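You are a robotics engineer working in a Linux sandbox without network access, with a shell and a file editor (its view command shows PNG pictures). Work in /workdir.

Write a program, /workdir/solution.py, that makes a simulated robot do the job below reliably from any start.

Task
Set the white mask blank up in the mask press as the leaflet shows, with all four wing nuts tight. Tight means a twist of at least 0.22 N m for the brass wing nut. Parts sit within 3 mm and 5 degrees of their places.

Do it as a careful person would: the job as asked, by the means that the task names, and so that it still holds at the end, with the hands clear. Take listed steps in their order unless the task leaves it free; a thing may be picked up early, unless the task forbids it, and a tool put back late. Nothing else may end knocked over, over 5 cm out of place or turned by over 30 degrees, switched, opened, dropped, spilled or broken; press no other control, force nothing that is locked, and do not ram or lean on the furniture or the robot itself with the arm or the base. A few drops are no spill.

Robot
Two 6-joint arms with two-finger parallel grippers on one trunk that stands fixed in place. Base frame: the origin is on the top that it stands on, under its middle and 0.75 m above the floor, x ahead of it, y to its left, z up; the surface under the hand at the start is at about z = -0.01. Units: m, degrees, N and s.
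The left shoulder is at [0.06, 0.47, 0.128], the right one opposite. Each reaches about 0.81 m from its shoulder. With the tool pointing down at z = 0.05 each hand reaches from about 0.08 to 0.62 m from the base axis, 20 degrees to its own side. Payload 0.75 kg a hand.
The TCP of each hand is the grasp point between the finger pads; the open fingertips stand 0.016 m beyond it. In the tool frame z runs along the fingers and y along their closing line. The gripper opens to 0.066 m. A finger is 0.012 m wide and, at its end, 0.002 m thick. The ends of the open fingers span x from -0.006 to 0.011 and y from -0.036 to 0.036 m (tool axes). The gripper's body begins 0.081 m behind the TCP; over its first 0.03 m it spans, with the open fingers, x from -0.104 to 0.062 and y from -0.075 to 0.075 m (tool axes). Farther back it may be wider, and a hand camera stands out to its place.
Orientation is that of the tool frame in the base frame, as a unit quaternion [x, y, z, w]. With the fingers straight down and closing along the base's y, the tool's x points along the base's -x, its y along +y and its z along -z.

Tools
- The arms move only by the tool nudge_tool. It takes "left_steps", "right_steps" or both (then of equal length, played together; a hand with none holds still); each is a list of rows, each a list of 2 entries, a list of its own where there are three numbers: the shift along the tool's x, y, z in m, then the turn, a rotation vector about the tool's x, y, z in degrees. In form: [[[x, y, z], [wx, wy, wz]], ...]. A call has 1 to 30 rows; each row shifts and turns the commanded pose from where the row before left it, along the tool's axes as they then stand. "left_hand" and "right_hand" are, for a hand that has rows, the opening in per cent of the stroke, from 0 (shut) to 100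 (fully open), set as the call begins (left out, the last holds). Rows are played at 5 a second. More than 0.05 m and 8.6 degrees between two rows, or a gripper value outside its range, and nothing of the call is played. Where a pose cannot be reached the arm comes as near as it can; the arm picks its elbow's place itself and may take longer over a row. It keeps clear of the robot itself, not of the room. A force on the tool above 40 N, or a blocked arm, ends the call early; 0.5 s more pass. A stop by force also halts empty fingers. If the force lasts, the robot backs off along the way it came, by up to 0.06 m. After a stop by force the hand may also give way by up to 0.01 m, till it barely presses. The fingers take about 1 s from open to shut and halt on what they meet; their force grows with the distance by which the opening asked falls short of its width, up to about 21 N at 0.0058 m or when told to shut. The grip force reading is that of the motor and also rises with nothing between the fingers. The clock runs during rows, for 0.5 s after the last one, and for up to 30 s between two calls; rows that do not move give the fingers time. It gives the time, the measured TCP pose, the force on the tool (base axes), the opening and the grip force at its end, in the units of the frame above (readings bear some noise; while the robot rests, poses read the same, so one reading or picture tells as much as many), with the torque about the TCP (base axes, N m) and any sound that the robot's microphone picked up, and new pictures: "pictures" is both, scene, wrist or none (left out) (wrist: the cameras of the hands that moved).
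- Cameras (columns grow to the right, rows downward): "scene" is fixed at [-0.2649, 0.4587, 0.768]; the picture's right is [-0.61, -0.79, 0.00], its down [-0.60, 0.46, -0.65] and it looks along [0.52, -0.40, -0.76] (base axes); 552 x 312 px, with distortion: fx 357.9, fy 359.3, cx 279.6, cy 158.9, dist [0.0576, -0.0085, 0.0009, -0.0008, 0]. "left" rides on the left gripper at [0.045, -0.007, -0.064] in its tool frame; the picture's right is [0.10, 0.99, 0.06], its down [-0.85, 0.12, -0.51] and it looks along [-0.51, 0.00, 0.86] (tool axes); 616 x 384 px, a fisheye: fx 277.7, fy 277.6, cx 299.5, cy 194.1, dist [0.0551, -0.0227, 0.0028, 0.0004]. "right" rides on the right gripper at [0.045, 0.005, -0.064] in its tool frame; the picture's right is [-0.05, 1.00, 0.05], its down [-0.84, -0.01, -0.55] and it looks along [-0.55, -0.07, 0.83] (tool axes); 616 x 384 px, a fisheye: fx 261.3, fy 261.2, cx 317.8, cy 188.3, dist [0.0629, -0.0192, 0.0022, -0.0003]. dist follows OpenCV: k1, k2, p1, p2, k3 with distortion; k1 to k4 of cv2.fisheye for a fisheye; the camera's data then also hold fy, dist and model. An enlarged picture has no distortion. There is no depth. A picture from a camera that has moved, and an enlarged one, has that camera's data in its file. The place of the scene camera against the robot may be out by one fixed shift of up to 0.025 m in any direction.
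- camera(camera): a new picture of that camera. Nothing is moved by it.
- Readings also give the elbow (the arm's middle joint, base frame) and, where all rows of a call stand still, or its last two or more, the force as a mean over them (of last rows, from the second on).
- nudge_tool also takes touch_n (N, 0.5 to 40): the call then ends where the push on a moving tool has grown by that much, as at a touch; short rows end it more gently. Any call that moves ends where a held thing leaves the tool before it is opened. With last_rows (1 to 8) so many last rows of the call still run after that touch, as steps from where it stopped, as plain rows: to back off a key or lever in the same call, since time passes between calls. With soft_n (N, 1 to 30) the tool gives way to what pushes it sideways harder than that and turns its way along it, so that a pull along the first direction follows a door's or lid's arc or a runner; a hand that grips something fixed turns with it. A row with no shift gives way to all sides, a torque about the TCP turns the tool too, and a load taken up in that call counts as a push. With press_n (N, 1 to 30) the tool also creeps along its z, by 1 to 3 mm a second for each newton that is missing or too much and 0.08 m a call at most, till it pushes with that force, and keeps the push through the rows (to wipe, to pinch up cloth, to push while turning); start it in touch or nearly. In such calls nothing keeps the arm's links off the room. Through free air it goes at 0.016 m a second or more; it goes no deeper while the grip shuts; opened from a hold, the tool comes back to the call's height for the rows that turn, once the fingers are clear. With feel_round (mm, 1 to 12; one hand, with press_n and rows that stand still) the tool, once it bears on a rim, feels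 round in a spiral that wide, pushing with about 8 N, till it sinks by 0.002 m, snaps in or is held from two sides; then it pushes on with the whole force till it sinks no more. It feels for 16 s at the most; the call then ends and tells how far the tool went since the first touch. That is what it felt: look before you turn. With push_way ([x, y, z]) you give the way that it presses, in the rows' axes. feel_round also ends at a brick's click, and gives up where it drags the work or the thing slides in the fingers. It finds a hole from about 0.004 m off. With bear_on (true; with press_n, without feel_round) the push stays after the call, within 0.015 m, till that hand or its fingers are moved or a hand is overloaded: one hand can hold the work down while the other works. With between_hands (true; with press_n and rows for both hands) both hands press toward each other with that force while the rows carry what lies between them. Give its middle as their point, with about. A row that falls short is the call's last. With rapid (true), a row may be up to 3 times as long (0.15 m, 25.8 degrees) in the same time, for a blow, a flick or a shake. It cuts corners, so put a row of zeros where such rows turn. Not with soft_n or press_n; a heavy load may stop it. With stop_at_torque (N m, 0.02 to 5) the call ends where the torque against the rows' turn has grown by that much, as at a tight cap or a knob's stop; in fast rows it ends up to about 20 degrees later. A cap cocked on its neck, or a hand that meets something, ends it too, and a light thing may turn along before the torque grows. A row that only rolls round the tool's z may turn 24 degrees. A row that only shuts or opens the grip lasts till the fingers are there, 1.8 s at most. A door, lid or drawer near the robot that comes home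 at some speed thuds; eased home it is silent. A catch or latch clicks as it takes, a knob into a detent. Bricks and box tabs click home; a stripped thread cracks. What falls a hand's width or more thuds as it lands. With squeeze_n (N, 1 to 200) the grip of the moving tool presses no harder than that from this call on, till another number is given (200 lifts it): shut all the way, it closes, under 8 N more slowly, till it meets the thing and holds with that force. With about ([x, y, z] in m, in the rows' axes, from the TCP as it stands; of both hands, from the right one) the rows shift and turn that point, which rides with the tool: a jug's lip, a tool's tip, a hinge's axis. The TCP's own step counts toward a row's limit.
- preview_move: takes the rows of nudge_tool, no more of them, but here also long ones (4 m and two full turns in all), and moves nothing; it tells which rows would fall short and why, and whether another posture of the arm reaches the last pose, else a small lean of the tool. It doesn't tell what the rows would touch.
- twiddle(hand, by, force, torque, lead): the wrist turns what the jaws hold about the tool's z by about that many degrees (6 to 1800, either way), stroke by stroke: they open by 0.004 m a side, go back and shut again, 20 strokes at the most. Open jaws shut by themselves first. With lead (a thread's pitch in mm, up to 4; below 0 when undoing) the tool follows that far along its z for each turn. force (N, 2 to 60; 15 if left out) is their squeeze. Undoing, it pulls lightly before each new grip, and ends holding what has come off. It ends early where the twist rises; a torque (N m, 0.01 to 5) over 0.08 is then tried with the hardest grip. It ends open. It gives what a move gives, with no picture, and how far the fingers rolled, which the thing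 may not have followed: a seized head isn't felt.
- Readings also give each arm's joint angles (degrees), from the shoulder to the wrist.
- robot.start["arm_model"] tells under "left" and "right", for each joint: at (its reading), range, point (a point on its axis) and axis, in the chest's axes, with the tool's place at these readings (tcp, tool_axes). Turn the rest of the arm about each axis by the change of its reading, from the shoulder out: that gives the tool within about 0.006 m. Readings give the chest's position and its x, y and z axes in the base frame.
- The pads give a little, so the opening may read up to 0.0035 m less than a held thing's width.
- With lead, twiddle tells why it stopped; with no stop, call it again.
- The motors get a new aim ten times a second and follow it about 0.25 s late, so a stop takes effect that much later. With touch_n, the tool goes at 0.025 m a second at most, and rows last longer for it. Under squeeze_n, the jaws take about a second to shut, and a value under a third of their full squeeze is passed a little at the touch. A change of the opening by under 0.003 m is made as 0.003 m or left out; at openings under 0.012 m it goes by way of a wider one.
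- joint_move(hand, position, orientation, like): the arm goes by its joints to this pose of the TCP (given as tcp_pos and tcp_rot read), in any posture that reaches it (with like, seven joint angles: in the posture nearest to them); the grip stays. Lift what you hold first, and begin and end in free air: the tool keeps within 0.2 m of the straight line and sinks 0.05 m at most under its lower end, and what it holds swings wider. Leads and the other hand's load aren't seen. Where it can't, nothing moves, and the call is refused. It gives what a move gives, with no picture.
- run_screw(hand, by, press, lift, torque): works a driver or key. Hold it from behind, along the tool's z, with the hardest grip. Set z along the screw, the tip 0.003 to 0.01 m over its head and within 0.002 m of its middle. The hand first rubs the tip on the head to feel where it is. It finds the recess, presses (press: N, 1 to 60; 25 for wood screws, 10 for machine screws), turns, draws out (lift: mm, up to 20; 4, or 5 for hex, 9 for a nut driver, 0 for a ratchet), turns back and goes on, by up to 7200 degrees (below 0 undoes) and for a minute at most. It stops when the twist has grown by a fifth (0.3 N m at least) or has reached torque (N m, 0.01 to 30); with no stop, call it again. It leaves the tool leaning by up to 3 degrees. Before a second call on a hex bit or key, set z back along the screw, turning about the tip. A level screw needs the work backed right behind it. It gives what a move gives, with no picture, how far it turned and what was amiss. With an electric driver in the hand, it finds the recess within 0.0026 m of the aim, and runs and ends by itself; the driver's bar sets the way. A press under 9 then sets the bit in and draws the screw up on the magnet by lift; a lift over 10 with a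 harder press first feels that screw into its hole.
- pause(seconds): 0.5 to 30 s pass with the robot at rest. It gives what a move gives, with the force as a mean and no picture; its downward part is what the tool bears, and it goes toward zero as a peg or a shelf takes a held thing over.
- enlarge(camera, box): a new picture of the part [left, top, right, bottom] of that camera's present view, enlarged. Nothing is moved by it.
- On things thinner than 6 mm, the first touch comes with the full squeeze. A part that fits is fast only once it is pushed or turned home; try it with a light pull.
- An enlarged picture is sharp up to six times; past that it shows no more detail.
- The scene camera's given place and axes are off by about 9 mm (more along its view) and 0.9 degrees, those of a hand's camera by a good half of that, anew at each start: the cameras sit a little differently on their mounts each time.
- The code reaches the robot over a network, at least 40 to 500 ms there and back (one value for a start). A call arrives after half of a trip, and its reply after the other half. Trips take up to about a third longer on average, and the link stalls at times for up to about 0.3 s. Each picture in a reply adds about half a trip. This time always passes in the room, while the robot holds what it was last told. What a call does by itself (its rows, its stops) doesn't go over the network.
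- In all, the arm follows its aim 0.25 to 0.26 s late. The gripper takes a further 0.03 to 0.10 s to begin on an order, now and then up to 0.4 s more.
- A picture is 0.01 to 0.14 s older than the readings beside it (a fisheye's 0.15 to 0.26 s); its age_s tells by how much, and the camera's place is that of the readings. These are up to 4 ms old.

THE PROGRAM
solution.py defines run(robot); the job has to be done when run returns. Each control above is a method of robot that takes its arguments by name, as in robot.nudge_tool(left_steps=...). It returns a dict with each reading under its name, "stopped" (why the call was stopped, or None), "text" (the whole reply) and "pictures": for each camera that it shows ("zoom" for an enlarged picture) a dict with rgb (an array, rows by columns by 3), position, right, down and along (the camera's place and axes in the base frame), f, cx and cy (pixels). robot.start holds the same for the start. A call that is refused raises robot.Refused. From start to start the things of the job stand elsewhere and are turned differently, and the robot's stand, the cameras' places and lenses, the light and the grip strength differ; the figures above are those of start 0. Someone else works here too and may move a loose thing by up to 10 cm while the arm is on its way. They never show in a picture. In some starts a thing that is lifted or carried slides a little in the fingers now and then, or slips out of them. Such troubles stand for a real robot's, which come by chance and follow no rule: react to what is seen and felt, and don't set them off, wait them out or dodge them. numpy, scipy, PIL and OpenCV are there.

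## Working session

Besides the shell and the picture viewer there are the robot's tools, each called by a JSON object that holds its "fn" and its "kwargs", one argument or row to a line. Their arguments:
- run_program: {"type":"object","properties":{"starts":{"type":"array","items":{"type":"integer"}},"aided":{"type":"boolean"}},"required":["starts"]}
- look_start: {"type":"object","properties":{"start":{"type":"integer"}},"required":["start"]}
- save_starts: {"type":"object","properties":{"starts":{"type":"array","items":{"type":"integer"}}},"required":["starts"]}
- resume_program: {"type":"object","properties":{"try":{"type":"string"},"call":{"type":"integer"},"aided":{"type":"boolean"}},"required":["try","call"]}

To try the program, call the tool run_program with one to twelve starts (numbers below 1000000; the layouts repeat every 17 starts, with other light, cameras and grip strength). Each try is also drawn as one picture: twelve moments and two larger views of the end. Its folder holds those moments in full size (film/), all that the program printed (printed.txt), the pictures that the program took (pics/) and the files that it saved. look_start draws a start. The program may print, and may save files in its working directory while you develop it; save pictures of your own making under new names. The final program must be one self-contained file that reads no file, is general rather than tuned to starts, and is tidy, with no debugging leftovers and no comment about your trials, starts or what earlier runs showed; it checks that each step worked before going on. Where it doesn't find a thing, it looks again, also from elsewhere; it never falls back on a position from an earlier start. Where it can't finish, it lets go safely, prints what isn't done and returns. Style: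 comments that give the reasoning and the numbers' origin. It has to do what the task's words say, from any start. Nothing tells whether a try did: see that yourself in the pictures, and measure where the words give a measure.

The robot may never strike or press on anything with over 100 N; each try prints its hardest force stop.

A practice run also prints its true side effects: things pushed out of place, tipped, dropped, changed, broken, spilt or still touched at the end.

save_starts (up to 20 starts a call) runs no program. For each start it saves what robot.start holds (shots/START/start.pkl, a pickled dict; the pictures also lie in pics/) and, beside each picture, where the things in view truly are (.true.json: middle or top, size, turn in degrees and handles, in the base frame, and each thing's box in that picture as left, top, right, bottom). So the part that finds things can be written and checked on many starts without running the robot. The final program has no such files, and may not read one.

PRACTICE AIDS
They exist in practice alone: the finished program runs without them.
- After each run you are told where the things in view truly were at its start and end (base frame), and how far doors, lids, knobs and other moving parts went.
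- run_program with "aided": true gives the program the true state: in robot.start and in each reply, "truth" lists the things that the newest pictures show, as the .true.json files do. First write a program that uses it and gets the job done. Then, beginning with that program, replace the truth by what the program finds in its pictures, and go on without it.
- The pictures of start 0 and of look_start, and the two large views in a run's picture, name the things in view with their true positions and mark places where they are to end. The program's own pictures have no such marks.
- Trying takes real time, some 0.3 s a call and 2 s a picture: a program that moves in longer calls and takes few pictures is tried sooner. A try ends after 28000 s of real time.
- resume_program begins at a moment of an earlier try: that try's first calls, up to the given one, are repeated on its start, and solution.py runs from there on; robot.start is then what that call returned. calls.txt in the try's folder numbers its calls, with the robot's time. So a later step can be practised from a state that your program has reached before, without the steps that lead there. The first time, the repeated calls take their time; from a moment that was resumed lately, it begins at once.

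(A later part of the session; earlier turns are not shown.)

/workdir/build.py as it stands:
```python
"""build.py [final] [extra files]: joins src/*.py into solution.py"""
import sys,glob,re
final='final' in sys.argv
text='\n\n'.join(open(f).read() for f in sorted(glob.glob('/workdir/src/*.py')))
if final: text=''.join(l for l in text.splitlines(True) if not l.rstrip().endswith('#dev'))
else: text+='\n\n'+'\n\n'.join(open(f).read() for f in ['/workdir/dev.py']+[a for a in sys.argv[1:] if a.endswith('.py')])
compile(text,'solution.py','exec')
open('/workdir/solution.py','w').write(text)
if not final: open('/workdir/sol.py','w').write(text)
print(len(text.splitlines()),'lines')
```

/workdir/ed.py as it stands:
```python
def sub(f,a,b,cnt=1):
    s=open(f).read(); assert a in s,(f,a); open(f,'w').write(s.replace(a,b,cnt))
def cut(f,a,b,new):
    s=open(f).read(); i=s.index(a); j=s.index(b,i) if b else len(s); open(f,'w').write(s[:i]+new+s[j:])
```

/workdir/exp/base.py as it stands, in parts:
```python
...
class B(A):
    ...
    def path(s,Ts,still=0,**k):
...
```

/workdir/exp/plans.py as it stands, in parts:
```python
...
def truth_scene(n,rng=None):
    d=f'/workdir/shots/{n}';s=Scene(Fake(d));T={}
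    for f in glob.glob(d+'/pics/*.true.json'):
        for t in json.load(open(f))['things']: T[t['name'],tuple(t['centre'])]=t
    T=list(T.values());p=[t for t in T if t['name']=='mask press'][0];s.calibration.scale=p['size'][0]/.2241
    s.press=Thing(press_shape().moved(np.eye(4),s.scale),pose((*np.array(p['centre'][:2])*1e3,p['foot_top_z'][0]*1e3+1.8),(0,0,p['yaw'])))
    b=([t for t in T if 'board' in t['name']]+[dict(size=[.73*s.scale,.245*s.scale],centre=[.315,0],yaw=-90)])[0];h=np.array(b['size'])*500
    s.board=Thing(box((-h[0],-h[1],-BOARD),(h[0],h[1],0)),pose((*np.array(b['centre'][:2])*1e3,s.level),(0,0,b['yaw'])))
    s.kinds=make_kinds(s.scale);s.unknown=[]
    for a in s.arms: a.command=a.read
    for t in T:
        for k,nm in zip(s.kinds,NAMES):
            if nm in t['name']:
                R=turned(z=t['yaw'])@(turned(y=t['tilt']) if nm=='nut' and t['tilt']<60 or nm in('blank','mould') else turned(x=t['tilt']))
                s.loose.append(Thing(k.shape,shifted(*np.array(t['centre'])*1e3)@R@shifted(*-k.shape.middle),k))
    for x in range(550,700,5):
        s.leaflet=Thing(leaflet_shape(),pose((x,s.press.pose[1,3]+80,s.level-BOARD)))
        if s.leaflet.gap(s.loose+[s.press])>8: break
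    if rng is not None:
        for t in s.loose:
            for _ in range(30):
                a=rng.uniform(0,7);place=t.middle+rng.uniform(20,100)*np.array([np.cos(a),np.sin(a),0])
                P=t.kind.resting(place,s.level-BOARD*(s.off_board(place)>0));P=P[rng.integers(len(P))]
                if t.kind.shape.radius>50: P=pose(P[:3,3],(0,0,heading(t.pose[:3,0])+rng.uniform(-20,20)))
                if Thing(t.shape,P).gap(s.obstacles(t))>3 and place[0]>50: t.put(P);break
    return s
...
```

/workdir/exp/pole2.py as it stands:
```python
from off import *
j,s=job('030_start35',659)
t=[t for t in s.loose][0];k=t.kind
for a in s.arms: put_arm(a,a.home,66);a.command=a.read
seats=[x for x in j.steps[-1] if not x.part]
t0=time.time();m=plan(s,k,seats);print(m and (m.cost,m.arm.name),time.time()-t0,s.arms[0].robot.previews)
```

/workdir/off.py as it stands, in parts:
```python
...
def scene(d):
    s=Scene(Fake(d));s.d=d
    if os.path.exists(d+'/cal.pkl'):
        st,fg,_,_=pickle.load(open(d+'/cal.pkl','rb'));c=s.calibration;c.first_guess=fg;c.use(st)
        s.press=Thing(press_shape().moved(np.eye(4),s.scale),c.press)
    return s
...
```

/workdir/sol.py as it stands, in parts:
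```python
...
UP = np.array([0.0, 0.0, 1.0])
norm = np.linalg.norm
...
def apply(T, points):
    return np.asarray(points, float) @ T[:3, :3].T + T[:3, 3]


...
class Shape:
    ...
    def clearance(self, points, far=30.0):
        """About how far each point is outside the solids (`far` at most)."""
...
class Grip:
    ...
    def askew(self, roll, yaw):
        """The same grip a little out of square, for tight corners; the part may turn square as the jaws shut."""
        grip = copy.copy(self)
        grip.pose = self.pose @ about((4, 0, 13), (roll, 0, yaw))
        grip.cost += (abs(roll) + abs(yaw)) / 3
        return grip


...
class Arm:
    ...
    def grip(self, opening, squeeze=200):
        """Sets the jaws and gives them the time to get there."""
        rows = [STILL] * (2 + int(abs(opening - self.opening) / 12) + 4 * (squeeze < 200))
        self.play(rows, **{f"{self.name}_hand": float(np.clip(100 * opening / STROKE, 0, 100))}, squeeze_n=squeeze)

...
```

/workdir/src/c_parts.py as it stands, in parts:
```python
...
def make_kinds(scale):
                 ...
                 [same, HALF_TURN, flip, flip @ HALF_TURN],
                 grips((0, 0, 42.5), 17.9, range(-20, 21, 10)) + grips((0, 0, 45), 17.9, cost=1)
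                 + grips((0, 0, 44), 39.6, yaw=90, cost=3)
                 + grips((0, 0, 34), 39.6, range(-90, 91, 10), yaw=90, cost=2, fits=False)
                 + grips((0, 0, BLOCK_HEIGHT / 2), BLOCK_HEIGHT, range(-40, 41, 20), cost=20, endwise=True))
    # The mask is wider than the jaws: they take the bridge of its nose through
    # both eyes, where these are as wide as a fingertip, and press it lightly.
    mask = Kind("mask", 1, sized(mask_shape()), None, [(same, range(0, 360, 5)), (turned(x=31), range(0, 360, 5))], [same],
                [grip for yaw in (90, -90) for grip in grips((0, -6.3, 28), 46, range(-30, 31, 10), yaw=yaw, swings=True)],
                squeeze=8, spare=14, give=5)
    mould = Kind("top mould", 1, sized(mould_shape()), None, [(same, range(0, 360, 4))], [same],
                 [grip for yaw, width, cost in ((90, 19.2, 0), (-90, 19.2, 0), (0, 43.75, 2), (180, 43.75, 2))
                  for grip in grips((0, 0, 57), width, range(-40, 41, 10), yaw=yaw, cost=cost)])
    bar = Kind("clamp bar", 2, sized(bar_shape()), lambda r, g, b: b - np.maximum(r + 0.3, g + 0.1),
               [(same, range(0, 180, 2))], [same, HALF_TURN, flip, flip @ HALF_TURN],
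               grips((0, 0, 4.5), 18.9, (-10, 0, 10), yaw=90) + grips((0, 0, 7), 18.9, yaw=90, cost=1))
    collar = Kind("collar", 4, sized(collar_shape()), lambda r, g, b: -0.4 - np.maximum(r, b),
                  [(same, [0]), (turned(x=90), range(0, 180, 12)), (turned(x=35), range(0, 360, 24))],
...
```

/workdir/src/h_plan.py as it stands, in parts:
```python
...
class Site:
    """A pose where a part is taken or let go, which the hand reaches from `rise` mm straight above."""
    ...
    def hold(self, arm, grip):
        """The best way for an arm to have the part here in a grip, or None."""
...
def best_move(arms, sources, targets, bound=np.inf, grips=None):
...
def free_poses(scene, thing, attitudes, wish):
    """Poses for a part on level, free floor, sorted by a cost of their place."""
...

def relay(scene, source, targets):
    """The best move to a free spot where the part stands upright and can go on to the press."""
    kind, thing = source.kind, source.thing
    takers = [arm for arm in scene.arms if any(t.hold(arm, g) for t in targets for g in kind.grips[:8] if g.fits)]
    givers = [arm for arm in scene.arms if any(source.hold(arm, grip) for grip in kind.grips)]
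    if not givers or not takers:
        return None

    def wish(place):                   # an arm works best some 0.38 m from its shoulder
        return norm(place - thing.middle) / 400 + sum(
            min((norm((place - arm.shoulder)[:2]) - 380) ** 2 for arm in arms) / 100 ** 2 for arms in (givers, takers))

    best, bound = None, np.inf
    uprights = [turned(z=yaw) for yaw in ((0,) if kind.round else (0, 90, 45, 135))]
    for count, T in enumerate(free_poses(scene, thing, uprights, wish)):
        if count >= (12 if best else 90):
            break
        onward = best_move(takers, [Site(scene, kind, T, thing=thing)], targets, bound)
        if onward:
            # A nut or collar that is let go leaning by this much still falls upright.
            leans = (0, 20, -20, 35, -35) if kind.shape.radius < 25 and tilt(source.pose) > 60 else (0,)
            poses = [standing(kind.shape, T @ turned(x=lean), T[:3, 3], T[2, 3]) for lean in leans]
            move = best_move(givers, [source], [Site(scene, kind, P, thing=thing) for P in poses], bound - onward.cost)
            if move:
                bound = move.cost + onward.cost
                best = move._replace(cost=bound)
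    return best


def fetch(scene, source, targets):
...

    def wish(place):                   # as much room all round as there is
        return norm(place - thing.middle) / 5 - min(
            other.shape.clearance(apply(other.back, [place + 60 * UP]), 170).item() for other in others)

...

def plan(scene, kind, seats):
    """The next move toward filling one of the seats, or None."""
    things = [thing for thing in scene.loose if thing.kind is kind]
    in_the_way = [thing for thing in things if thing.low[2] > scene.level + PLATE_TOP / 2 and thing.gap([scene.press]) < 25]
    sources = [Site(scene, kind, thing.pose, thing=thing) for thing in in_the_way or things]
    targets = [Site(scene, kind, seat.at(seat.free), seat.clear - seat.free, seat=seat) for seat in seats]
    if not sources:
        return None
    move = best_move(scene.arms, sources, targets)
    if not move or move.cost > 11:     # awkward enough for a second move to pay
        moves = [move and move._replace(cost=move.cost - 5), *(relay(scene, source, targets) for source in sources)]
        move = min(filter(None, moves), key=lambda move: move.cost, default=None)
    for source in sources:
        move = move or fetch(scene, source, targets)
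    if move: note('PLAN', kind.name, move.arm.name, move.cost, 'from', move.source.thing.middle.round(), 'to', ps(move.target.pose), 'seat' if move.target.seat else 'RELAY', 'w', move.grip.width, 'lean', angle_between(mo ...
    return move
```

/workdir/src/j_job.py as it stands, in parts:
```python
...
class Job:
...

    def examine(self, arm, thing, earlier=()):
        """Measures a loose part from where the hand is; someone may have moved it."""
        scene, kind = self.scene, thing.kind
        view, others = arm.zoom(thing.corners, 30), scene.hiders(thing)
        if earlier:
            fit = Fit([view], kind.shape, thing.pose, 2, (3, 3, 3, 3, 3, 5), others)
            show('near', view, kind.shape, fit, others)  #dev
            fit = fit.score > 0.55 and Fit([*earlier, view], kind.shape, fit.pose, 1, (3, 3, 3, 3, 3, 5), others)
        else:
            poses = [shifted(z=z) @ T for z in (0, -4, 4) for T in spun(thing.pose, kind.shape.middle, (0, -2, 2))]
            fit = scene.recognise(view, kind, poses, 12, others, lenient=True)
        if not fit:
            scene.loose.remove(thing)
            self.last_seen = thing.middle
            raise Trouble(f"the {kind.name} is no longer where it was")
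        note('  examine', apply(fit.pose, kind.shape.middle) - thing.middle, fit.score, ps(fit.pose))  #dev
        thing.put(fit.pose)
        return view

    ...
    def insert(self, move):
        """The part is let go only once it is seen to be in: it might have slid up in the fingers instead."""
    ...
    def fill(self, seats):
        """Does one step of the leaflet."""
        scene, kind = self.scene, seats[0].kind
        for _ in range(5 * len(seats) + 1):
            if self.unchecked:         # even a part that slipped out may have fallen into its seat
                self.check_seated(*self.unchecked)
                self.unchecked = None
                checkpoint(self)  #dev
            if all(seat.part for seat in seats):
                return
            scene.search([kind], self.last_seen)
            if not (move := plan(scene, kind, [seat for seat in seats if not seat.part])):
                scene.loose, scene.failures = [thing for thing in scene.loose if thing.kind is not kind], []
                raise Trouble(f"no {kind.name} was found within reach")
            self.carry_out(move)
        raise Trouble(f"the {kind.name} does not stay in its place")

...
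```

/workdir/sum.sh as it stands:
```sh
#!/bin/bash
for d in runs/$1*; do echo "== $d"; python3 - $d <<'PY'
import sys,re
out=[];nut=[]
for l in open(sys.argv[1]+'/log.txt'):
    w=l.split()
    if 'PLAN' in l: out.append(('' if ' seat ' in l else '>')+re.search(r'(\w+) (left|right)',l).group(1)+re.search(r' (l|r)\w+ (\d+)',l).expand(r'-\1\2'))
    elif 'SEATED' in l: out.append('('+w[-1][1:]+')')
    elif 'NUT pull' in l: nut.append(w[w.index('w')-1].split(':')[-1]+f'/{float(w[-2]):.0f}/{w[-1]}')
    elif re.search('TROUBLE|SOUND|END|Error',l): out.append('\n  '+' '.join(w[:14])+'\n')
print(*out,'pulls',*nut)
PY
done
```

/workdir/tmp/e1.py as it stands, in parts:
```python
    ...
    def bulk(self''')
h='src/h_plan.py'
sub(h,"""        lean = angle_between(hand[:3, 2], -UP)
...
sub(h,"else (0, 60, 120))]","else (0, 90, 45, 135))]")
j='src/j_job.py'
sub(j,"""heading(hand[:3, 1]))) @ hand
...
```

```bash
cd /workdir && cat > tmp/e.py <<'EOF'
import sys;sys.path.insert(0,'/workdir')
from ed import *
cut('src/h_plan.py','    def wish(place):                   # as much room','def plan(','''    def wish(arm, place):              # as much room all round as there is
        return strain(arm, place) * 10 + norm(place - thing.middle) / 5 - min(
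            other.shape.clearance(apply(other.back, [place + 60 * UP]), 170).item() for other in others)

    def ease(site):
        return min((grip.cost + hold.cost for arm in scene.arms for grip in kind.grips if (hold := site.hold(arm, grip))),
                   default=np.inf)

    square, *skewed = itertools.product((0, -11, 11), (0, -15, 15))
    for skews, arm in itertools.product(([square], skewed), scene.arms):
        grips = [grip.askew(*skew) for grip in kind.grips for skew in skews]
        if grips := [grip for grip in grips if source.hold(arm, grip)]:
            poses = itertools.islice(free_poses(scene, thing, attitudes, partial(wish, arm)), 40)
            for stop in sorted((Site(scene, kind, T, thing=thing) for T in poses), key=ease):
                if (move := best_move([arm], [source], [stop], grips=grips)) and relay(scene, stop, targets):
                    return move
    return None


''')
sub('src/h_plan.py','''    def wish(place):                   # an arm works best some 0.38 m from its shoulder
        return norm(place - thing.middle) / 400 + sum(
            min((norm((place - arm.shoulder)[:2]) - 380) ** 2 for arm in arms) / 100 ** 2 for arms in (givers, takers))
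''','''    def wish(place):
        return norm(place - thing.middle) / 400 + sum(min(strain(arm, place) for arm in arms) for arms in (givers, takers))
''')
sub('src/h_plan.py','def relay(','''def strain(arm, place):
    """An arm works best some 0.38 m from its shoulder."""
    return ((norm((place - arm.shoulder)[:2]) - 380) / 100) ** 2


def relay(''')
sub('src/j_job.py','''                scene.loose, scene.failures = [thing for thing in scene.loose if thing.kind is not kind], []
''','''                for thing in [thing for thing in scene.loose if thing.kind is kind]:
                    self.lose(thing)
                scene.failures = []
''')
sub('src/j_job.py','''            scene.loose.remove(thing)
            self.last_seen = thing.middle
            raise''','''            self.lose(thing)
            raise''')
sub('src/j_job.py','''        scene.loose.remove(thing)
        self.last_seen, self.taken_at = thing.middle, arm.hand
''','''        self.lose(thing)
        self.taken_at = arm.hand
''')
sub('src/j_job.py','''    def examine(self''','''    def lose(self, thing):
        """Strikes a part off the loose ones; any search for it begins where it was."""
        self.scene.loose.remove(thing)
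        self.last_seen = thing.middle

    def examine(self''')
EOF
python3 tmp/e.py; python3 build.py; cat exp/plans.py; ./py exp/pole2.py | cut -c1-200
```

```text
2108 lines
from off import *
NAMES=('block','blank','mould','bar','collar','nut')
def truth_scene(n,rng=None):
    d=f'/workdir/shots/{n}';s=Scene(Fake(d));T={}
    for f in glob.glob(d+'/pics/*.true.json'):
        for t in json.load(open(f))['things']: T[t['name'],tuple(t['centre'])]=t
    T=list(T.values());p=[t for t in T if t['name']=='mask press'][0];s.calibration.scale=p['size'][0]/.2241
    s.press=Thing(press_shape().moved(np.eye(4),s.scale),pose((*np.array(p['centre'][:2])*1e3,p['foot_top_z'][0]*1e3+1.8),(0,0,p['yaw'])))
    b=([t for t in T if 'board' in t['name']]+[dict(size=[.73*s.scale,.245*s.scale],centre=[.315,0],yaw=-90)])[0];h=np.array(b['size'])*500
    s.board=Thing(box((-h[0],-h[1],-BOARD),(h[0],h[1],0)),pose((*np.array(b['centre'][:2])*1e3,s.level),(0,0,b['yaw'])))
    s.kinds=make_kinds(s.scale);s.unknown=[]
    for a in s.arms: a.command=a.read
    for t in T:
        for k,nm in zip(s.kinds,NAMES):
            if nm in t['name']:
                R=turned(z=t['yaw'])@(turned(y=t['tilt']) if nm=='nut' and t['tilt']<60 or nm in('blank','mould') else turned(x=t['tilt']))
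                s.loose.append(Thing(k.shape,shifted(*np.array(t['centre'])*1e3)@R@shifted(*-k.shape.middle),k))
    for x in range(550,700,5):
        s.leaflet=Thing(leaflet_shape(),pose((x,s.press.pose[1,3]+80,s.level-BOARD)))
        if s.leaflet.gap(s.loose+[s.press])>8: break
    if rng is not None:
        for t in s.loose:
            for _ in range(30):
                a=rng.uniform(0,7);place=t.middle+rng.uniform(20,100)*np.array([np.cos(a),np.sin(a),0])
                P=t.kind.resting(place,s.level-BOARD*(s.off_board(place)>0));P=P[rng.integers(len(P))]
                if t.kind.shape.radius>50: P=pose(P[:3,3],(0,0,heading(t.pose[:3,0])+rng.uniform(-20,20)))
                if Thing(t.shape,P).gap(s.obstacles(t))>3 and place[0]>50: t.put(P);break
    return s
def trial(n,rng=None):
    s=truth_scene(n,rng);out=[];t0=time.process_time();worst=0
    for seats in make_seats(s):
        while seats and any(t.kind is seats[0].kind for t in s.loose):
            t1=time.process_time()
            m=plan(s,seats[0].kind,seats)
            if not m:
                ts=[t for t in s.loose if t.kind is seats[0].kind]
                out.append(f'FAIL[{seats[0].kind.name} '+' '.join(ps(t.pose) for t in ts)+']')
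                for t,x in zip(ts,seats): s.loose.remove(t);t.put(x.at());s.fitted.append(t)
                break
            worst=max(worst,time.process_time()-t1)
            t=m.source.thing;out.append(('' if m.target.seat else '>')+m.arm.name[0]+f'{m.cost:.0f}')
            if len(out)>60: out.append('LOOP');break
            if m.target.seat: s.loose.remove(t);t.put(m.target.seat.at());s.fitted.append(t);seats.remove(m.target.seat)
            elif tilt(m.target.pose)>30: t.put(m.target.pose)
            else: t.put(pose((*m.target.pose[:2,3],m.target.floor),(0,0,heading(m.target.pose[:3,0]))))
        out.append('|')
    print(n,f'{time.process_time()-t0:.0f}s/{worst:.0f} pv{getattr(s.arms[0].robot,"previews",0)}',' '.join(out),flush=True)
if __name__=='__main__':
    SAVE[0]=None
    seed=int(sys.argv[1])
    for n in map(int,sys.argv[2:] or range(17)): trial(n,np.random.default_rng(seed*100+n) if seed else None)
   1s c659 PLAN wing nut right 4.54 from [78. 19. 11.] to [ 344.1 -145.5  119.7] yaw -87.3 tilt 0.1 seat w 17.90 lean 20.00 1.95 1.14
(np.float64(4.536592648427893), 'right') 0.4689767360687256 16
```

```bash
cd /workdir && grep -B14 -A12 "TROUBLE the mask" runs/030_start47/log.txt | cut -c1-170; grep -B12 -A3 "TROUBLE not in" runs/030_start51/log.txt | cut -c1-150; for s in 51 47 37; do grep -c "NUT stroke" runs/030_start$s/log.txt; grep CHECKPOINT runs/030_start$s/log.txt | tail -1; done
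```

```text
 182s c183 v55 whole r score 0.75 n 325 [275.8 -74.2  10.7] yaw -88.4 tilt 0.1
 182s c183 v55 press r score 0.85 n 263 [275.7 -74.1  10.9] yaw -88.3 tilt 0.1
 182s c183   press moved [ 0.2  -0.44  0.   -0.   -0.    0.02]
 182s c183 v55 seated r score 0.74 n 112 [ 272.2 -112.8   27.8] yaw -78.9 tilt 1.1
 182s c183 SEATED eye block [ 0.66 -0.88 -0.58 -1.23  0.09 -0.54] 0.74
 182s c183 CHECKPOINT 183
 182s c183 PLAN mask left 3.45 from [362. 177.  32.] to [275.6 -74.1  63.2] yaw -88.3 tilt 0.1 seat w 46.82 lean 0.00 0.51 2.94
 187s c188 v56 rec_ask[0.91] l score 0.91 n 230 [362.  176.8   8.9] yaw 70.8 tilt 0.3
 187s c188   examine [ 0.27  0.13 -0.23] 0.91 [362.  176.8   8.9] yaw 70.8 tilt 0.3
 190s c191 settle 3 [0.64 0.63 0.1 ]
 191s c193 v57 near l score 0.78 n 206 [362.  176.4   9.1] yaw 70.8 tilt 0.2
 191s c193   examine [-0.02 -0.14  0.18] 0.84 [362.  176.6   9.1] yaw 70.8 tilt 0.3
 197s c199 settle 5 [ 1.98 -1.04  2.64]
 201s c200 gripped 51.50 46.82 8.40
 203s c201 TROUBLE the mask is not held properly
 217s c211 v58 whole l score 0.81 n 519 [275.7 -74.2  10.8] yaw -88.4 tilt 0.1
 217s c211 v58 press l score 0.84 n 555 [275.7 -74.3  10.9] yaw -88.4 tilt 0.1
 218s c211   press moved [ 0.15 -0.03  0.    0.   -0.   -0.08]
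 220s c213 hints mask [0.93]
 221s c215 v60 rec_ask[0.93_0.93_0.36_0.33] l score 0.93 n 230 [359.  178.6   8.9] yaw 71.1 tilt 0.4
 221s c215 FOUND mask [359.12 178.54  31.26] [359.  178.6   8.9] yaw 71.1 tilt 0.4
 222s c215 PLAN mask left 4.09 from [359. 179.  31.] to [275.6 -74.3  63.2] yaw -88.4 tilt 0.1 seat w 46.82 lean 0.00 1.42 2.67
 226s c219 v61 rec_ask[0.94] l score 0.94 n 230 [359.  178.4   9.1] yaw 71.1 tilt 0.1
 226s c219   examine [-0.1  -0.14  0.2 ] 0.94 [359.  178.4   9.1] yaw 71.1 tilt 0.1
 228s c222 settle 3 [-0.7   0.09 -0.45]
 229s c224 v62 near l score 0.96 n 180 [359.1 178.2   9.4] yaw 71.1 tilt 0.1
 229s c224   examine [ 0.03 -0.12  0.27] 0.94 [359.1 178.3   9.4] yaw 71.1 tilt 0.1
 574s c430   lower 17.88 [-1.13  1.17 21.79] [-5.9 11.   0.4]
 577s c431   lower 17.79 [-1.4   1.69 21.7 ] [-2.8  3.3  7. ]
 581s c432   lower 17.70 [-1.04  0.96 21.64] [  5.9 -12.5   4.1]
 585s c433   lower 17.64 [-0.39  0.08 21.88] [  9.1 -11.    4.6]
 588s c434   lower 17.64 [-0.44  0.23 22.  ] [-6.4 11.3  0.6]
 592s c435   lower 17.64 [-0.56  0.61 21.79] [-5.1 11.5  1.1]
 596s c436   lower 17.64 [-1.34  2.6  21.9 ] [-7.2 10.2  2.1]
 600s c438 v99 held l score 0.94 n 52 [340.8  61.2 107.2] yaw 177.2 tilt 0.5
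 600s c438   held moved [-0.   -0.    0.01] [0.06 0.14 0.  ]
 600s c438 v99 whole l score 0.82 n 175 [259.3  -0.8  -0.1] yaw 177.4 tilt 0.2
 600s c438 v99 press l score 0.77 n 145 [259.5  -0.7   0.6] yaw 177.4 tilt 0.2
 600s c438   press moved [ 0.3   0.12  0.    0.   -0.    0.  ]
 600s c438 TROUBLE not in 21.91
 606s c442 v100 held l score 0.93 n 52 [339.1  64.  121.5] yaw 177.2 tilt 0.6
 606s c442   held moved [ 0.09 -0.05 -0.16] [-0.26 -0.29 -0.01]
 606s c442 v100 whole l score 0.81 n 181 [259.4  -0.7   0. ] yaw 177.3 tilt 0.2
58
1265s c1181 CHECKPOINT 1181
60
 789s c874 CHECKPOINT 874
66
 774s c686 CHECKPOINT 686
```

```bash
cd /workdir && for f in runs/0{26,27,28,29,30}*/log.txt; do grep -B1 -E "gripped .* (4[4-8]\.[0-9]+) [0-9]\.|gripped .* (4[4-8]\.[0-9]+) 1[0-9]\." $f | cut -d' ' -f3- | tr '\n' ' ' | sed "s|^|$f |"; echo; done | grep . | cut -c1-230; grep -B24 "TROUBLE not in" runs/030_start51/log.txt | head -13 | cut -c1-150
```

```text
runs/027_start45/log.txt c261 settle 1 [ 0.69 -0.13  0.72] c262 gripped 47.90 45.12 7.40 -- c300 settle 1 [-0.02 -0.06  0.35] c301 gripped 48.60 45.12 6.00 -- c340 settle 3 [-0.41  0.3   0.16] c341 gripped 47.30 45.12 7.50 -- c378
runs/028_start36/log.txt c189 settle 1 [-0.04  0.22 -0.39] c190 gripped 48.30 45.14 7.00 
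runs/028_start45/log.txt c225 settle 1 [ 0.36  0.57 -0.49] c226 gripped 47.60 45.15 8.80 -- c272 settle 1 [-0.35 -0.14 -0.81] c273 gripped 47.90 45.15 7.80 -- c294 settle 1 [0.13 0.35 0.61] c295 gripped 50.80 45.15 7.10 
runs/029_start34/log.txt c317 settle 2 [ 0.24 -0.1  -0.56] c318 gripped 48.30 45.95 9.30 
runs/029_start38/log.txt c189 settle 4 [-0.54  0.48 -0.35] c190 gripped 50.60 46.79 9.30 
runs/029_start40/log.txt c1352 settle 3 [ 0.35  0.38 -0.04] c1353 gripped 50.80 47.92 8.00 -- c1390 settle 1 [-0.22 -0.43 -0.73] c1391 gripped 50.20 47.92 8.00 
runs/029_start53/log.txt c179 settle 3 [ 0.3  -0.32 -0.22] c180 gripped 49.10 45.10 6.50 -- c292 settle 1 [-0.16 -0.49 -0.1 ] c293 gripped 48.40 45.10 6.80 
runs/030_start35/log.txt c199 settle 2 [ 0.73 -0.33  0.31] c200 gripped 49.80 48.25 7.20 
runs/030_start37/log.txt c232 settle 2 [-0.63  0.57 -0.33] c233 gripped 48.00 45.44 7.70 
runs/030_start47/log.txt c199 settle 5 [ 1.98 -1.04  2.64] c200 gripped 51.50 46.82 8.40 -- c226 settle 1 [-0.52 -0.43 -0.52] c227 gripped 49.30 46.82 8.00 
runs/030_start51/log.txt c183 settle 1 [ 0.54  0.54 -0.34] c184 gripped 49.00 45.87 9.60 
 548s c419 v98 held l score 0.91 n 52 [338.9  64.9 112. ] yaw 177.4 tilt 0.8
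 548s c419   held moved [-0.15  0.05  0.18] [-0.11 -0.25 -0.  ]
 548s c419 v98 whole l score 0.81 n 178 [259.5  -0.7  -0.2] yaw 177.3 tilt 0.2
 548s c419 v98 press l score 0.82 n 158 [259.8  -0.6   0.4] yaw 177.4 tilt 0.2
 548s c419   press moved [-0.11 -0.07  0.   -0.   -0.    0.  ]
 551s c423 settle 4 [-0.26  0.05  0.6 ]
 552s c424   lower 21.07 [-0.27 -0.38 21.94] [  7.7 -12.4   1. ]
 554s c425   lower 17.94 [-0.38 -0.2  21.88] [-3.1  4.4  6.6]
 558s c426   lower 17.88 [-0.49 -0.   21.88] [-4.8  6.9  3.8]
 562s c427   lower 17.88 [-0.61  0.4  22.08] [-7.4  8.8  1. ]
 566s c428   lower 17.88 [-0.73  0.52 22.  ] [-1.3  2.4  6.7]
 570s c429   lower 17.88 [-0.36  0.01 22.09] [-0.2  2.5  5.4]
 574s c430   lower 17.88 [-1.13  1.17 21.79] [-5.9 11.   0.4]
```

```bash
cd /workdir && sed -i 's/grips((0, -6.3, 28), 46, range/grips((0, -6.3, 28), 49, range/; s/squeeze=8, spare=14, give=5/squeeze=8, spare=11, give=5/' src/c_parts.py && python3 build.py
(./py exp/plans.py 0 0 1 2 3 4 5 6 7 8 > tmp/p0.txt & ./py exp/plans.py 0 9 10 11 12 13 14 15 16 > tmp/p1.txt; wait; cat tmp/p0.txt tmp/p1.txt)
```

```text
2108 lines
0 9s/6 pv82 l1 l2 | l1 | r1 | r1 r2 | l1 l2 l3 l9 | l1 l1 l4 r7 |
1 6s/1 pv70 r1 l2 | l3 | r1 | r1 r2 | l1 l1 r4 l6 | l1 r2 l3 r5 |
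2 5s/1 pv58 l1 l1 | l1 | r2 | r1 r7 | l1 l1 l2 l3 | l1 l1 l2 >r16 r2 |
3 3s/1 pv9 l1 l2 | l2 | r1 | r1 r1 | l1 l1 l2 l3 | l1 l1 l1 |
4 6s/1 pv70 l1 l3 | l3 | r1 | r1 r2 | l1 l2 l3 l5 | l1 l1 l4 l10 |
5 5s/1 pv70 l1 l2 | l1 | r2 | r1 >r3 l1 | l1 l1 r1 l3 | l1 r1 l2 l4 |
6 31s/18 pv1208 l1 >l11 >l9 r1 | l3 | r1 | r1 r2 | l1 l2 l4 r7 | l1 l2 l5 >r11 r8 |
7 4s/1 pv84 l1 l1 | l1 | r1 | r1 r10 | l1 l1 l2 l4 | l1 l1 l2 r7 |
8 4s/1 pv2 l1 l1 | l2 | r3 | r4 r4 | l1 l1 l1 l2 | l1 l1 r2 l3 |
9 3s/1 pv75 l1 l2 | l1 | r1 | r1 r3 | l1 l1 l2 l4 | l1 l1 r2 l5 |
10 5s/2 pv107 l1 >l10 l2 | l1 | r1 | r1 r2 | l1 l1 l3 l4 | l1 l1 r2 l8 |
11 9s/3 pv227 l2 >l13 l3 | >l3 r2 | r1 | r1 r2 | l1 l2 r2 r7 | l1 r1 l2 >l9 r1 |
12 5s/1 pv60 l1 l2 | l2 | r1 | r1 r6 | l1 l1 l2 l10 | l1 l1 l3 r5 |
13 7s/2 pv234 l1 r2 | l3 | r1 | r1 r2 | l1 l1 r2 l6 | l1 l2 r2 l7 |
14 9s/2 pv153 l1 >l10 l2 | l1 | r1 | r1 r2 | l1 l1 l3 l5 | l1 r1 l1 l7 |
15 8s/1 pv138 l1 l1 | l1 | r5 | r2 >r3 l1 | l1 r1 l2 l3 | l1 l2 l2 l2 |
16 4s/1 pv123 l1 l2 | l2 | r1 | r1 r2 | l1 l2 l4 l5 | l1 l1 l4 r6 |
```

{"fn": "run_program", "kwargs": {
  "starts": [39,41,42,44,48,49]
}}

```text
start 39: the program ran to its end; ended at 2517 s after 1843 calls; force stops 0; side effects: none; picture: runs/040_start39/film.png
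truly, at the start (base frame, m): mask press middle [0.297, 0.021, 0.063], turned -94.0 degrees; red eye block middle [0.335, 0.307, 0.032], turned -104.0 degrees; red eye block middle [0.241, 0.419, 0.023], turned 122.0 degrees; white mask blank middle [0.463, 0.298, 0.024], turned 172.0 degrees; wooden top mould middle [0.347, -0.269, 0.042], turned -85.0 degrees; blue clamp bar middle [0.241, -0.276, 0.012], turned 175.0 degrees; blue clamp bar middle [0.179, -0.297, 0.012], turned 157.0 degrees; black collar middle [0.161, -0.132, 0.002], turned -158.0 degrees; black collar middle [0.287, 0.2, 0.011], turned -65.0 degrees; black collar middle [0.261, 0.264, 0.011], turned 65.0 degrees; black collar middle [0.447, 0.39, 0.002], turned 108.0 degrees; brass wing nut middle [0.299, 0.242, 0.016], turned 83.0 degrees; brass wing nut middle [0.298, 0.329, 0.016], turned -76.0 degrees; brass wing nut middle [0.315, 0.364, 0.016], turned -167.0 degrees; brass wing nut middle [0.206, -0.18, 0.016], turned -8.0 degrees; press project board middle [0.316, -0.001, 0.001], turned -94.0 degrees
truly, at the end (base frame, m): mask press middle [0.297, 0.021, 0.063], turned -94.0 degrees; red eye block middle [0.295, 0.06, 0.052], turned -104.0 degrees; red eye block middle [0.29, -0.017, 0.052], turned 98.0 degrees; white mask blank middle [0.301, 0.021, 0.054], turned -94.0 degrees; wooden top mould middle [0.296, 0.021, 0.07], turned -94.0 degrees; blue clamp bar middle [0.292, -0.057, 0.091], turned -94.0 degrees; blue clamp bar middle [0.301, 0.1, 0.091], turned 86.0 degrees; black collar middle [0.362, -0.062, 0.101], turned -10.0 degrees; black collar middle [0.373, 0.096, 0.101], turned -91.0 degrees; black collar middle [0.231, 0.105, 0.101], turned 105.0 degrees; brass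 wing nut middle [0.231, 0.105, 0.117], turned 14.0 degrees; brass wing nut middle [0.373, 0.096, 0.117], turned -170.0 degrees; brass wing nut middle [0.363, -0.062, 0.117], turned 1.0 degrees; brass wing nut middle [0.221, -0.053, 0.117], turned -165.0 degrees; purple ribbon reel middle [0.08, -0.726, 0.005], turned 86.0 degrees
The mask is in the press and all four wing nuts are tight.

start 41: the program ran to its end; ended at 2066 s after 1456 calls; force stops 0; side effects: none; picture: runs/040_start41/film.png
truly, at the start (base frame, m): mask press middle [0.295, 0.021, 0.054], turned -94.0 degrees; red eye block middle [0.183, 0.184, 0.016], turned -79.0 degrees; red eye block middle [0.287, 0.243, 0.025], turned -170.0 degrees; white mask blank middle [0.376, 0.336, 0.017], turned 84.0 degrees; wooden top mould middle [0.398, -0.32, 0.03], turned 31.0 degrees; blue clamp bar middle [0.262, -0.255, 0.006], turned 175.0 degrees; blue clamp bar middle [0.219, -0.205, 0.006], turned -10.0 degrees; black collar middle [0.278, 0.183, 0.005], turned 54.0 degrees; black collar middle [0.19, 0.297, -0.004], turned -68.0 degrees; black collar middle [0.456, 0.326, 0.005], turned 83.0 degrees; black collar middle [0.2, 0.43, -0.004], turned -165.0 degrees; brass wing nut middle [0.281, 0.433, 0.001], turned -5.0 degrees; brass wing nut middle [0.294, 0.337, 0.01], turned 157.0 degrees; brass wing nut middle [0.291, 0.377, 0.01], turned 7.0 degrees; brass wing nut middle [0.171, -0.132, 0.005], turned -18.0 degrees; press project board middle [0.317, 0.02, -0.004], turned -94.0 degrees
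truly, at the end (base frame, m): mask press middle [0.294, 0.022, 0.054], turned -94.0 degrees; red eye block middle [0.287, -0.013, 0.043], turned -82.0 degrees; red eye block middle [0.293, 0.059, 0.043], turned 75.0 degrees; wooden top mould middle [0.293, 0.022, 0.06], turned -94.0 degrees; blue clamp bar middle [0.298, 0.096, 0.079], turned 86.0 degrees; blue clamp bar middle [0.289, -0.052, 0.079], turned 85.0 degrees; black collar middle [0.366, 0.09, 0.09], turned -165.0 degrees; black collar middle [0.222, -0.047, 0.09], turned 168.0 degrees; black collar middle [0.233, 0.101, 0.09], turned -64.0 degrees; black collar middle [0.354, -0.057, 0.09], turned -49.0 degrees; brass wing nut middle [0.222, -0.047, 0.104], turned 178.0 degrees; brass wing nut middle [0.233, 0.101, 0.104], turned -9.0 degrees; brass wing nut middle [0.366, 0.091, 0.104], turned -19.0 degrees; brass wing nut middle [0.354, -0.057, 0.104], turned 154.0 degrees; purple ribbon reel middle [0.087, -0.706, -0.001], turned 86.0 degrees
The mask is in the press and all four wing nuts are tight.

start 42: the program ran to its end; ended at 2184 s after 1584 calls; force stops 0; side effects: none; picture: runs/040_start42/film.png
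truly, at the start (base frame, m): mask press middle [0.292, 0.091, 0.062], turned 166.0 degrees; red eye block middle [0.311, 0.353, 0.034], turned 153.0 degrees; red eye block middle [0.332, 0.254, 0.034], turned -13.0 degrees; white mask blank middle [0.434, 0.324, 0.03], turned 84.0 degrees; wooden top mould middle [0.378, -0.213, 0.043], turned 101.0 degrees; blue clamp bar middle [0.282, -0.22, 0.014], turned 11.0 degrees; blue clamp bar middle [0.214, -0.288, 0.014], turned 158.0 degrees; black collar middle [0.253, 0.244, 0.013], turned 161.0 degrees; black collar middle [0.315, 0.222, 0.013], turned 67.0 degrees; black collar middle [0.338, 0.438, 0.013], turned 159.0 degrees; black collar middle [0.301, 0.392, 0.013], turned -18.0 degrees; brass wing nut middle [0.366, 0.414, 0.019], turned 8.0 degrees; brass wing nut middle [0.224, 0.314, 0.01], turned -130.0 degrees; brass wing nut middle [0.278, 0.446, 0.019], turned -173.0 degrees; brass wing nut middle [0.2, -0.089, 0.01], turned 103.0 degrees; purple ribbon reel middle [0.13, -0.669, 0.008], turned -93.0 degrees
truly, at the end (base frame, m): mask press middle [0.291, 0.094, 0.062], turned 165.0 degrees; red eye block middle [0.327, 0.088, 0.052], turned 154.0 degrees; red eye block middle [0.257, 0.107, 0.051], turned -4.0 degrees; wooden top mould middle [0.291, 0.094, 0.068], turned 165.0 degrees; blue clamp bar middle [0.218, 0.113, 0.087], turned -15.0 degrees; blue clamp bar middle [0.363, 0.075, 0.089], turned 165.0 degrees; black collar middle [0.345, 0.011, 0.099], turned 55.0 degrees; black collar middle [0.236, 0.178, 0.097], turned -90.0 degrees; black collar middle [0.2, 0.049, 0.097], turned -4.0 degrees; black collar middle [0.381, 0.14, 0.099], turned -168.0 degrees; brass wing nut middle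 [0.235, 0.179, 0.112], turned -153.0 degrees; brass wing nut middle [0.38, 0.14, 0.114], turned -169.0 degrees; brass wing nut middle [0.201, 0.049, 0.111], turned 41.0 degrees; brass wing nut middle [0.345, 0.01, 0.114], turned 53.0 degrees; purple ribbon reel middle [0.13, -0.669, 0.008], turned -93.0 degrees; blue gem packet middle [0.036, -0.659, 0.008], turned -87.0 degrees
The mask is in the press and all four wing nuts are tight.

start 44: the program ran to its end; ended at 2133 s after 1873 calls; force stops 0; side effects: none; picture: runs/040_start44/film.png
truly, at the start (base frame, m): mask press middle [0.285, -0.023, 0.06], turned -83.0 degrees; red eye block middle [0.247, 0.186, 0.03], turned 145.0 degrees; red eye block middle [0.118, 0.242, 0.005], turned 107.0 degrees; white mask blank middle [0.406, 0.278, 0.023], turned 6.0 degrees; wooden top mould middle [0.389, -0.269, 0.04], turned 101.0 degrees; blue clamp bar middle [0.292, -0.314, 0.011], turned -174.0 degrees; blue clamp bar middle [0.214, -0.303, 0.011], turned -1.0 degrees; black collar middle [0.196, 0.191, 0.01], turned -118.0 degrees; black collar middle [0.318, 0.355, 0.01], turned 88.0 degrees; black collar middle [0.227, 0.326, 0.01], turned -69.0 degrees; black collar middle [0.264, 0.379, 0.001], turned -13.0 degrees; brass wing nut middle [0.164, 0.371, 0.006], turned 17.0 degrees; brass wing nut middle [0.22, 0.275, 0.015], turned -164.0 degrees; brass wing nut middle [0.285, 0.222, 0.015], turned -153.0 degrees; brass wing nut middle [0.291, -0.18, 0.015], turned 114.0 degrees; press project board middle [0.307, -0.027, 0.001], turned -84.0 degrees
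truly, at the end (base frame, m): mask press middle [0.284, -0.024, 0.06], turned -84.0 degrees; red eye block middle [0.276, 0.013, 0.049], turned 85.0 degrees; red eye block middle [0.284, -0.061, 0.049], turned -73.0 degrees; white mask blank middle [0.287, -0.023, 0.051], turned -84.0 degrees; wooden top mould middle [0.284, -0.024, 0.066], turned -84.0 degrees; blue clamp bar middle [0.275, 0.051, 0.086], turned -84.0 degrees; blue clamp bar middle [0.291, -0.099, 0.086], turned -84.0 degrees; black collar middle [0.207, 0.044, 0.096], turned -36.0 degrees; black collar middle [0.343, 0.06, 0.096], turned -86.0 degrees; black collar middle [0.224, -0.107, 0.096], turned 104.0 degrees; black collar middle [0.359, -0.091, 0.096], turned 163.0 degrees; brass wing nut middle [0.36, -0.091, 0.111], turned 115.0 degrees; brass wing nut middle [0.343, 0.059, 0.111], turned 149.0 degrees; brass wing nut middle [0.207, 0.044, 0.111], turned 143.0 degrees; brass wing nut middle [0.224, -0.107, 0.111], turned 140.0 degrees; purple ribbon reel middle [0.211, -0.783, 0.004], turned -84.0 degrees
The mask is in the press and all four wing nuts are tight.

start 48: the program ran to its end; ended at 2298 s after 1660 calls; force stops 0; side effects: none; picture: runs/040_start48/film.png
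truly, at the start (base frame, m): mask press middle [0.252, -0.049, 0.057], turned -86.0 degrees; red eye block middle [0.275, 0.095, 0.029], turned -177.0 degrees; red eye block middle [0.146, 0.167, 0.004], turned 61.0 degrees; white mask blank middle [0.38, 0.176, 0.026], turned 99.0 degrees; wooden top mould middle [0.392, -0.301, 0.038], turned 97.0 degrees; blue clamp bar middle [0.313, -0.337, 0.01], turned 180.0 degrees; blue clamp bar middle [0.19, -0.337, 0.008], turned 70.0 degrees; black collar middle [0.187, 0.215, 0.009], turned -160.0 degrees; black collar middle [0.266, 0.25, 0.009], turned 76.0 degrees; black collar middle [0.323, 0.357, 0.001], turned -123.0 degrees; black collar middle [0.223, 0.082, 0.009], turned -64.0 degrees; brass wing nut middle [0.266, 0.185, 0.014], turned 40.0 degrees; brass wing nut middle [0.203, 0.261, 0.014], turned 15.0 degrees; brass wing nut middle [0.181, 0.338, 0.006], turned 3.0 degrees; brass wing nut middle [0.276, -0.217, 0.014], turned 36.0 degrees; press project board middle [0.321, -0.056, 0.0], turned -85.0 degrees
truly, at the end (base frame, m): mask press middle [0.251, -0.047, 0.057], turned -87.0 degrees; red eye block middle [0.245, -0.012, 0.047], turned -97.0 degrees; red eye block middle [0.249, -0.084, 0.047], turned 104.0 degrees; wooden top mould middle [0.25, -0.047, 0.064], turned -87.0 degrees; blue clamp bar middle [0.254, -0.121, 0.083], turned 93.0 degrees; blue clamp bar middle [0.247, 0.027, 0.083], turned -86.0 degrees; black collar middle [0.312, 0.031, 0.094], turned 108.0 degrees; black collar middle [0.18, 0.023, 0.092], turned 152.0 degrees; black collar middle [0.189, -0.124, 0.092], turned -79.0 degrees; black collar middle [0.321, -0.117, 0.094], turned -5.0 degrees; brass wing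 nut middle [0.179, 0.023, 0.106], turned -86.0 degrees; brass wing nut middle [0.312, 0.03, 0.109], turned -98.0 degrees; brass wing nut middle [0.321, -0.117, 0.108], turned 51.0 degrees; brass wing nut middle [0.188, -0.125, 0.106], turned -114.0 degrees; purple ribbon reel middle [0.203, -0.808, 0.003], turned -85.0 degrees; blue gem packet middle [0.108, -0.811, 0.005], turned -79.0 degrees
The mask is in the press and all four wing nuts are tight.

start 49: the program ran to its end; ended at 2857 s after 2024 calls; force stops 0; side effects: none; picture: runs/040_start49/film.png
truly, at the start (base frame, m): mask press middle [0.26, 0.086, 0.057], turned -95.0 degrees; red eye block middle [0.189, 0.276, 0.028], turned 6.0 degrees; red eye block middle [0.246, 0.359, 0.028], turned -30.0 degrees; white mask blank middle [0.367, 0.311, 0.024], turned 86.0 degrees; wooden top mould middle [0.321, -0.174, 0.037], turned 80.0 degrees; blue clamp bar middle [0.208, -0.198, 0.008], turned 7.0 degrees; blue clamp bar middle [0.128, -0.259, 0.008], turned 155.0 degrees; black collar middle [0.141, -0.063, 0.007], turned -52.0 degrees; black collar middle [0.454, 0.487, -0.001], turned -124.0 degrees; black collar middle [0.166, 0.174, 0.007], turned -2.0 degrees; black collar middle [0.219, 0.425, 0.007], turned -149.0 degrees; brass wing nut middle [0.211, 0.466, 0.013], turned 90.0 degrees; brass wing nut middle [0.279, 0.256, 0.013], turned -79.0 degrees; brass wing nut middle [0.287, 0.506, 0.004], turned -50.0 degrees; brass wing nut middle [0.153, 0.063, 0.013], turned 88.0 degrees; press project board middle [0.283, 0.084, -0.002], turned -95.0 degrees
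truly, at the end (base frame, m): mask press middle [0.259, 0.088, 0.057], turned -96.0 degrees; red eye block middle [0.259, 0.125, 0.046], turned -107.0 degrees; red eye block middle [0.251, 0.053, 0.046], turned -85.0 degrees; white mask blank middle [0.263, 0.088, 0.048], turned -96.0 degrees; wooden top mould middle [0.259, 0.088, 0.063], turned -96.0 degrees; blue clamp bar middle [0.251, 0.014, 0.082], turned 84.0 degrees; blue clamp bar middle [0.267, 0.162, 0.083], turned -96.0 degrees; black collar middle [0.2, 0.169, 0.093], turned 150.0 degrees; black collar middle [0.318, 0.007, 0.092], turned -96.0 degrees; black collar middle [0.334, 0.155, 0.093], turned 109.0 degrees; brass wing nut middle [0.318, 0.008, 0.107], turned 116.0 degrees; brass wing nut middle [0.333, 0.155, 0.107], turned 64.0 degrees; brass wing nut middle [0.2, 0.169, 0.107], turned 73.0 degrees; brass wing nut middle [0.185, 0.021, 0.107], turned -22.0 degrees; purple ribbon reel middle [0.068, -0.628, 0.002], turned -94.0 degrees; blue gem packet middle [-0.026, -0.616, 0.001], turned -88.0 degrees
The mask is in the press and all four wing nuts are tight.
```

```bash
cd /workdir && ./sum.sh 040 | grep -v '^ $' | cut -c1-500 | head -70
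```

```text
== runs/040_start39
block-l1 (.83) block-l1 (.91) mask-l1 (.88) mould-r1 (.84) bar-r1 (.96) >bar-r2 bar-l1 (.98) collar-l1 (.88) collar-l1 
  700s c505 TROUBLE the collar is no longer where it was
 collar-l1 (.91) collar-r1 (.83) collar-l3 (.92) nut-l1 (.88) nut-r1 (.83) nut-l2 (.84) nut-l3 
  1232s c777 TROUBLE the left arm has no clear way
 (.28) (.33) (.27) nut-l3 (.91) 
  3600s c1843 END cpu 44.02
 pulls 0.46/8/6.73 0.46/7/6.68 0.50/6/6.70 0.52/7/6.70 0.57/2/6.74 0.60/5/6.70 0.64/2/6.71
== runs/040_start41
block-l1 (.82) block-l1 (.89) mask-l1 (.95) mould-r1 (.92) bar-r1 (.99) bar-r10 (.91) collar-l0 
  554s c331 TROUBLE the collar is no longer where it was
 collar-l1 (.83) collar-l1 (.83) collar-l2 (.80) collar-l3 (.89) nut-l1 (.88) nut-l1 (.86) nut-l1 (.89) nut-r7 (.85) 
  2972s c1456 END cpu 33.16
 pulls 0.47/5/5.26 0.52/31/5.29 0.46/5/5.23 0.89/3/5.31 0.53/2/5.26 0.56/2/5.29 0.48/4/5.24
== runs/040_start42
block-l0 (.71) block-l1 (.75) mask-l1 (.90) mould-r2 (.94) bar-r3 (.98) bar-r4 (.95) collar-l1 (.86) collar-l1 (.85) collar-l1 (.82) collar-l1 
  697s c451 TROUBLE the collar is no longer where it was
 collar-l1 (.86) nut-l1 (.88) nut-l1 (.82) nut-r2 (.89) nut-l3 (.85) 
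  3438s c1584 END cpu 37.43
 pulls 0.50/19/6.42 0.45/5/6.37 0.54/4/6.34 0.70/1/6.43 0.96/-0/6.31 0.58/4/6.38 0.49/2/6.35 0.59/0/6.43
== runs/040_start44
block-l1 (.84) >block-l9 block-l1 (.87) mask-l1 (.95) mould-r1 (.90) bar-r1 (.97) bar-r2 (.90) collar-l1 (.87) collar-l1 (.92) collar-l2 (.85) collar-l3 (.83) nut-l1 (.87) nut-l1 (.88) nut-r2 (.84) nut-l7 (.89) 
  3248s c1873 END cpu 38.17
 pulls 0.46/11/6.87 0.47/9/6.85 0.46/9/6.88 0.46/0/6.95 0.59/1/6.87 0.50/1/6.85
== runs/040_start48
block-l1 (.86) >block-l9 block-l1 (.86) mask-l1 
  350s c260 TROUBLE the fingers did not get round the mask
 mask-l1 (.91) mould-r1 (.89) bar-r1 (.98) bar-r2 (.86) collar-l1 (.81) collar-l1 (.83) collar-l3 (.95) collar-l4 
  801s c543 TROUBLE the collar is no longer where it was
 collar-l4 (.95) nut-l1 (.87) nut-r1 (.87) nut-l1 (.89) nut-l5 (.89) 
  3324s c1660 END cpu 43.11
 pulls 0.48/14/6.11 0.47/4/5.99 0.55/3/6.03 0.52/5/6.08 0.73/3/6.12 0.47/3/6.00 0.59/1/6.03
== runs/040_start49
block-l1 (.88) block-l1 (.87) mask-l1 (.86) mould-r5 
  423s c259 TROUBLE the press is no longer where it was
 (.28) mould-r6 (.94) bar-r1 (.97) >bar-r3 bar-l1 (.99) collar-l1 (.92) collar-r1 (.80) collar-l1 (.89) collar-l3 (.92) nut-l1 (.88) nut-l2 (.83) nut-l2 (.90) nut-l2 (.87) (.89) 
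  3878s c2024 END cpu 46.72
 pulls 0.49/50/7.41 0.49/19/7.03 0.52/8/7.06 0.46/1/7.29 1.10/2/7.41 0.61/2/7.03 0.51/0/7.06
```

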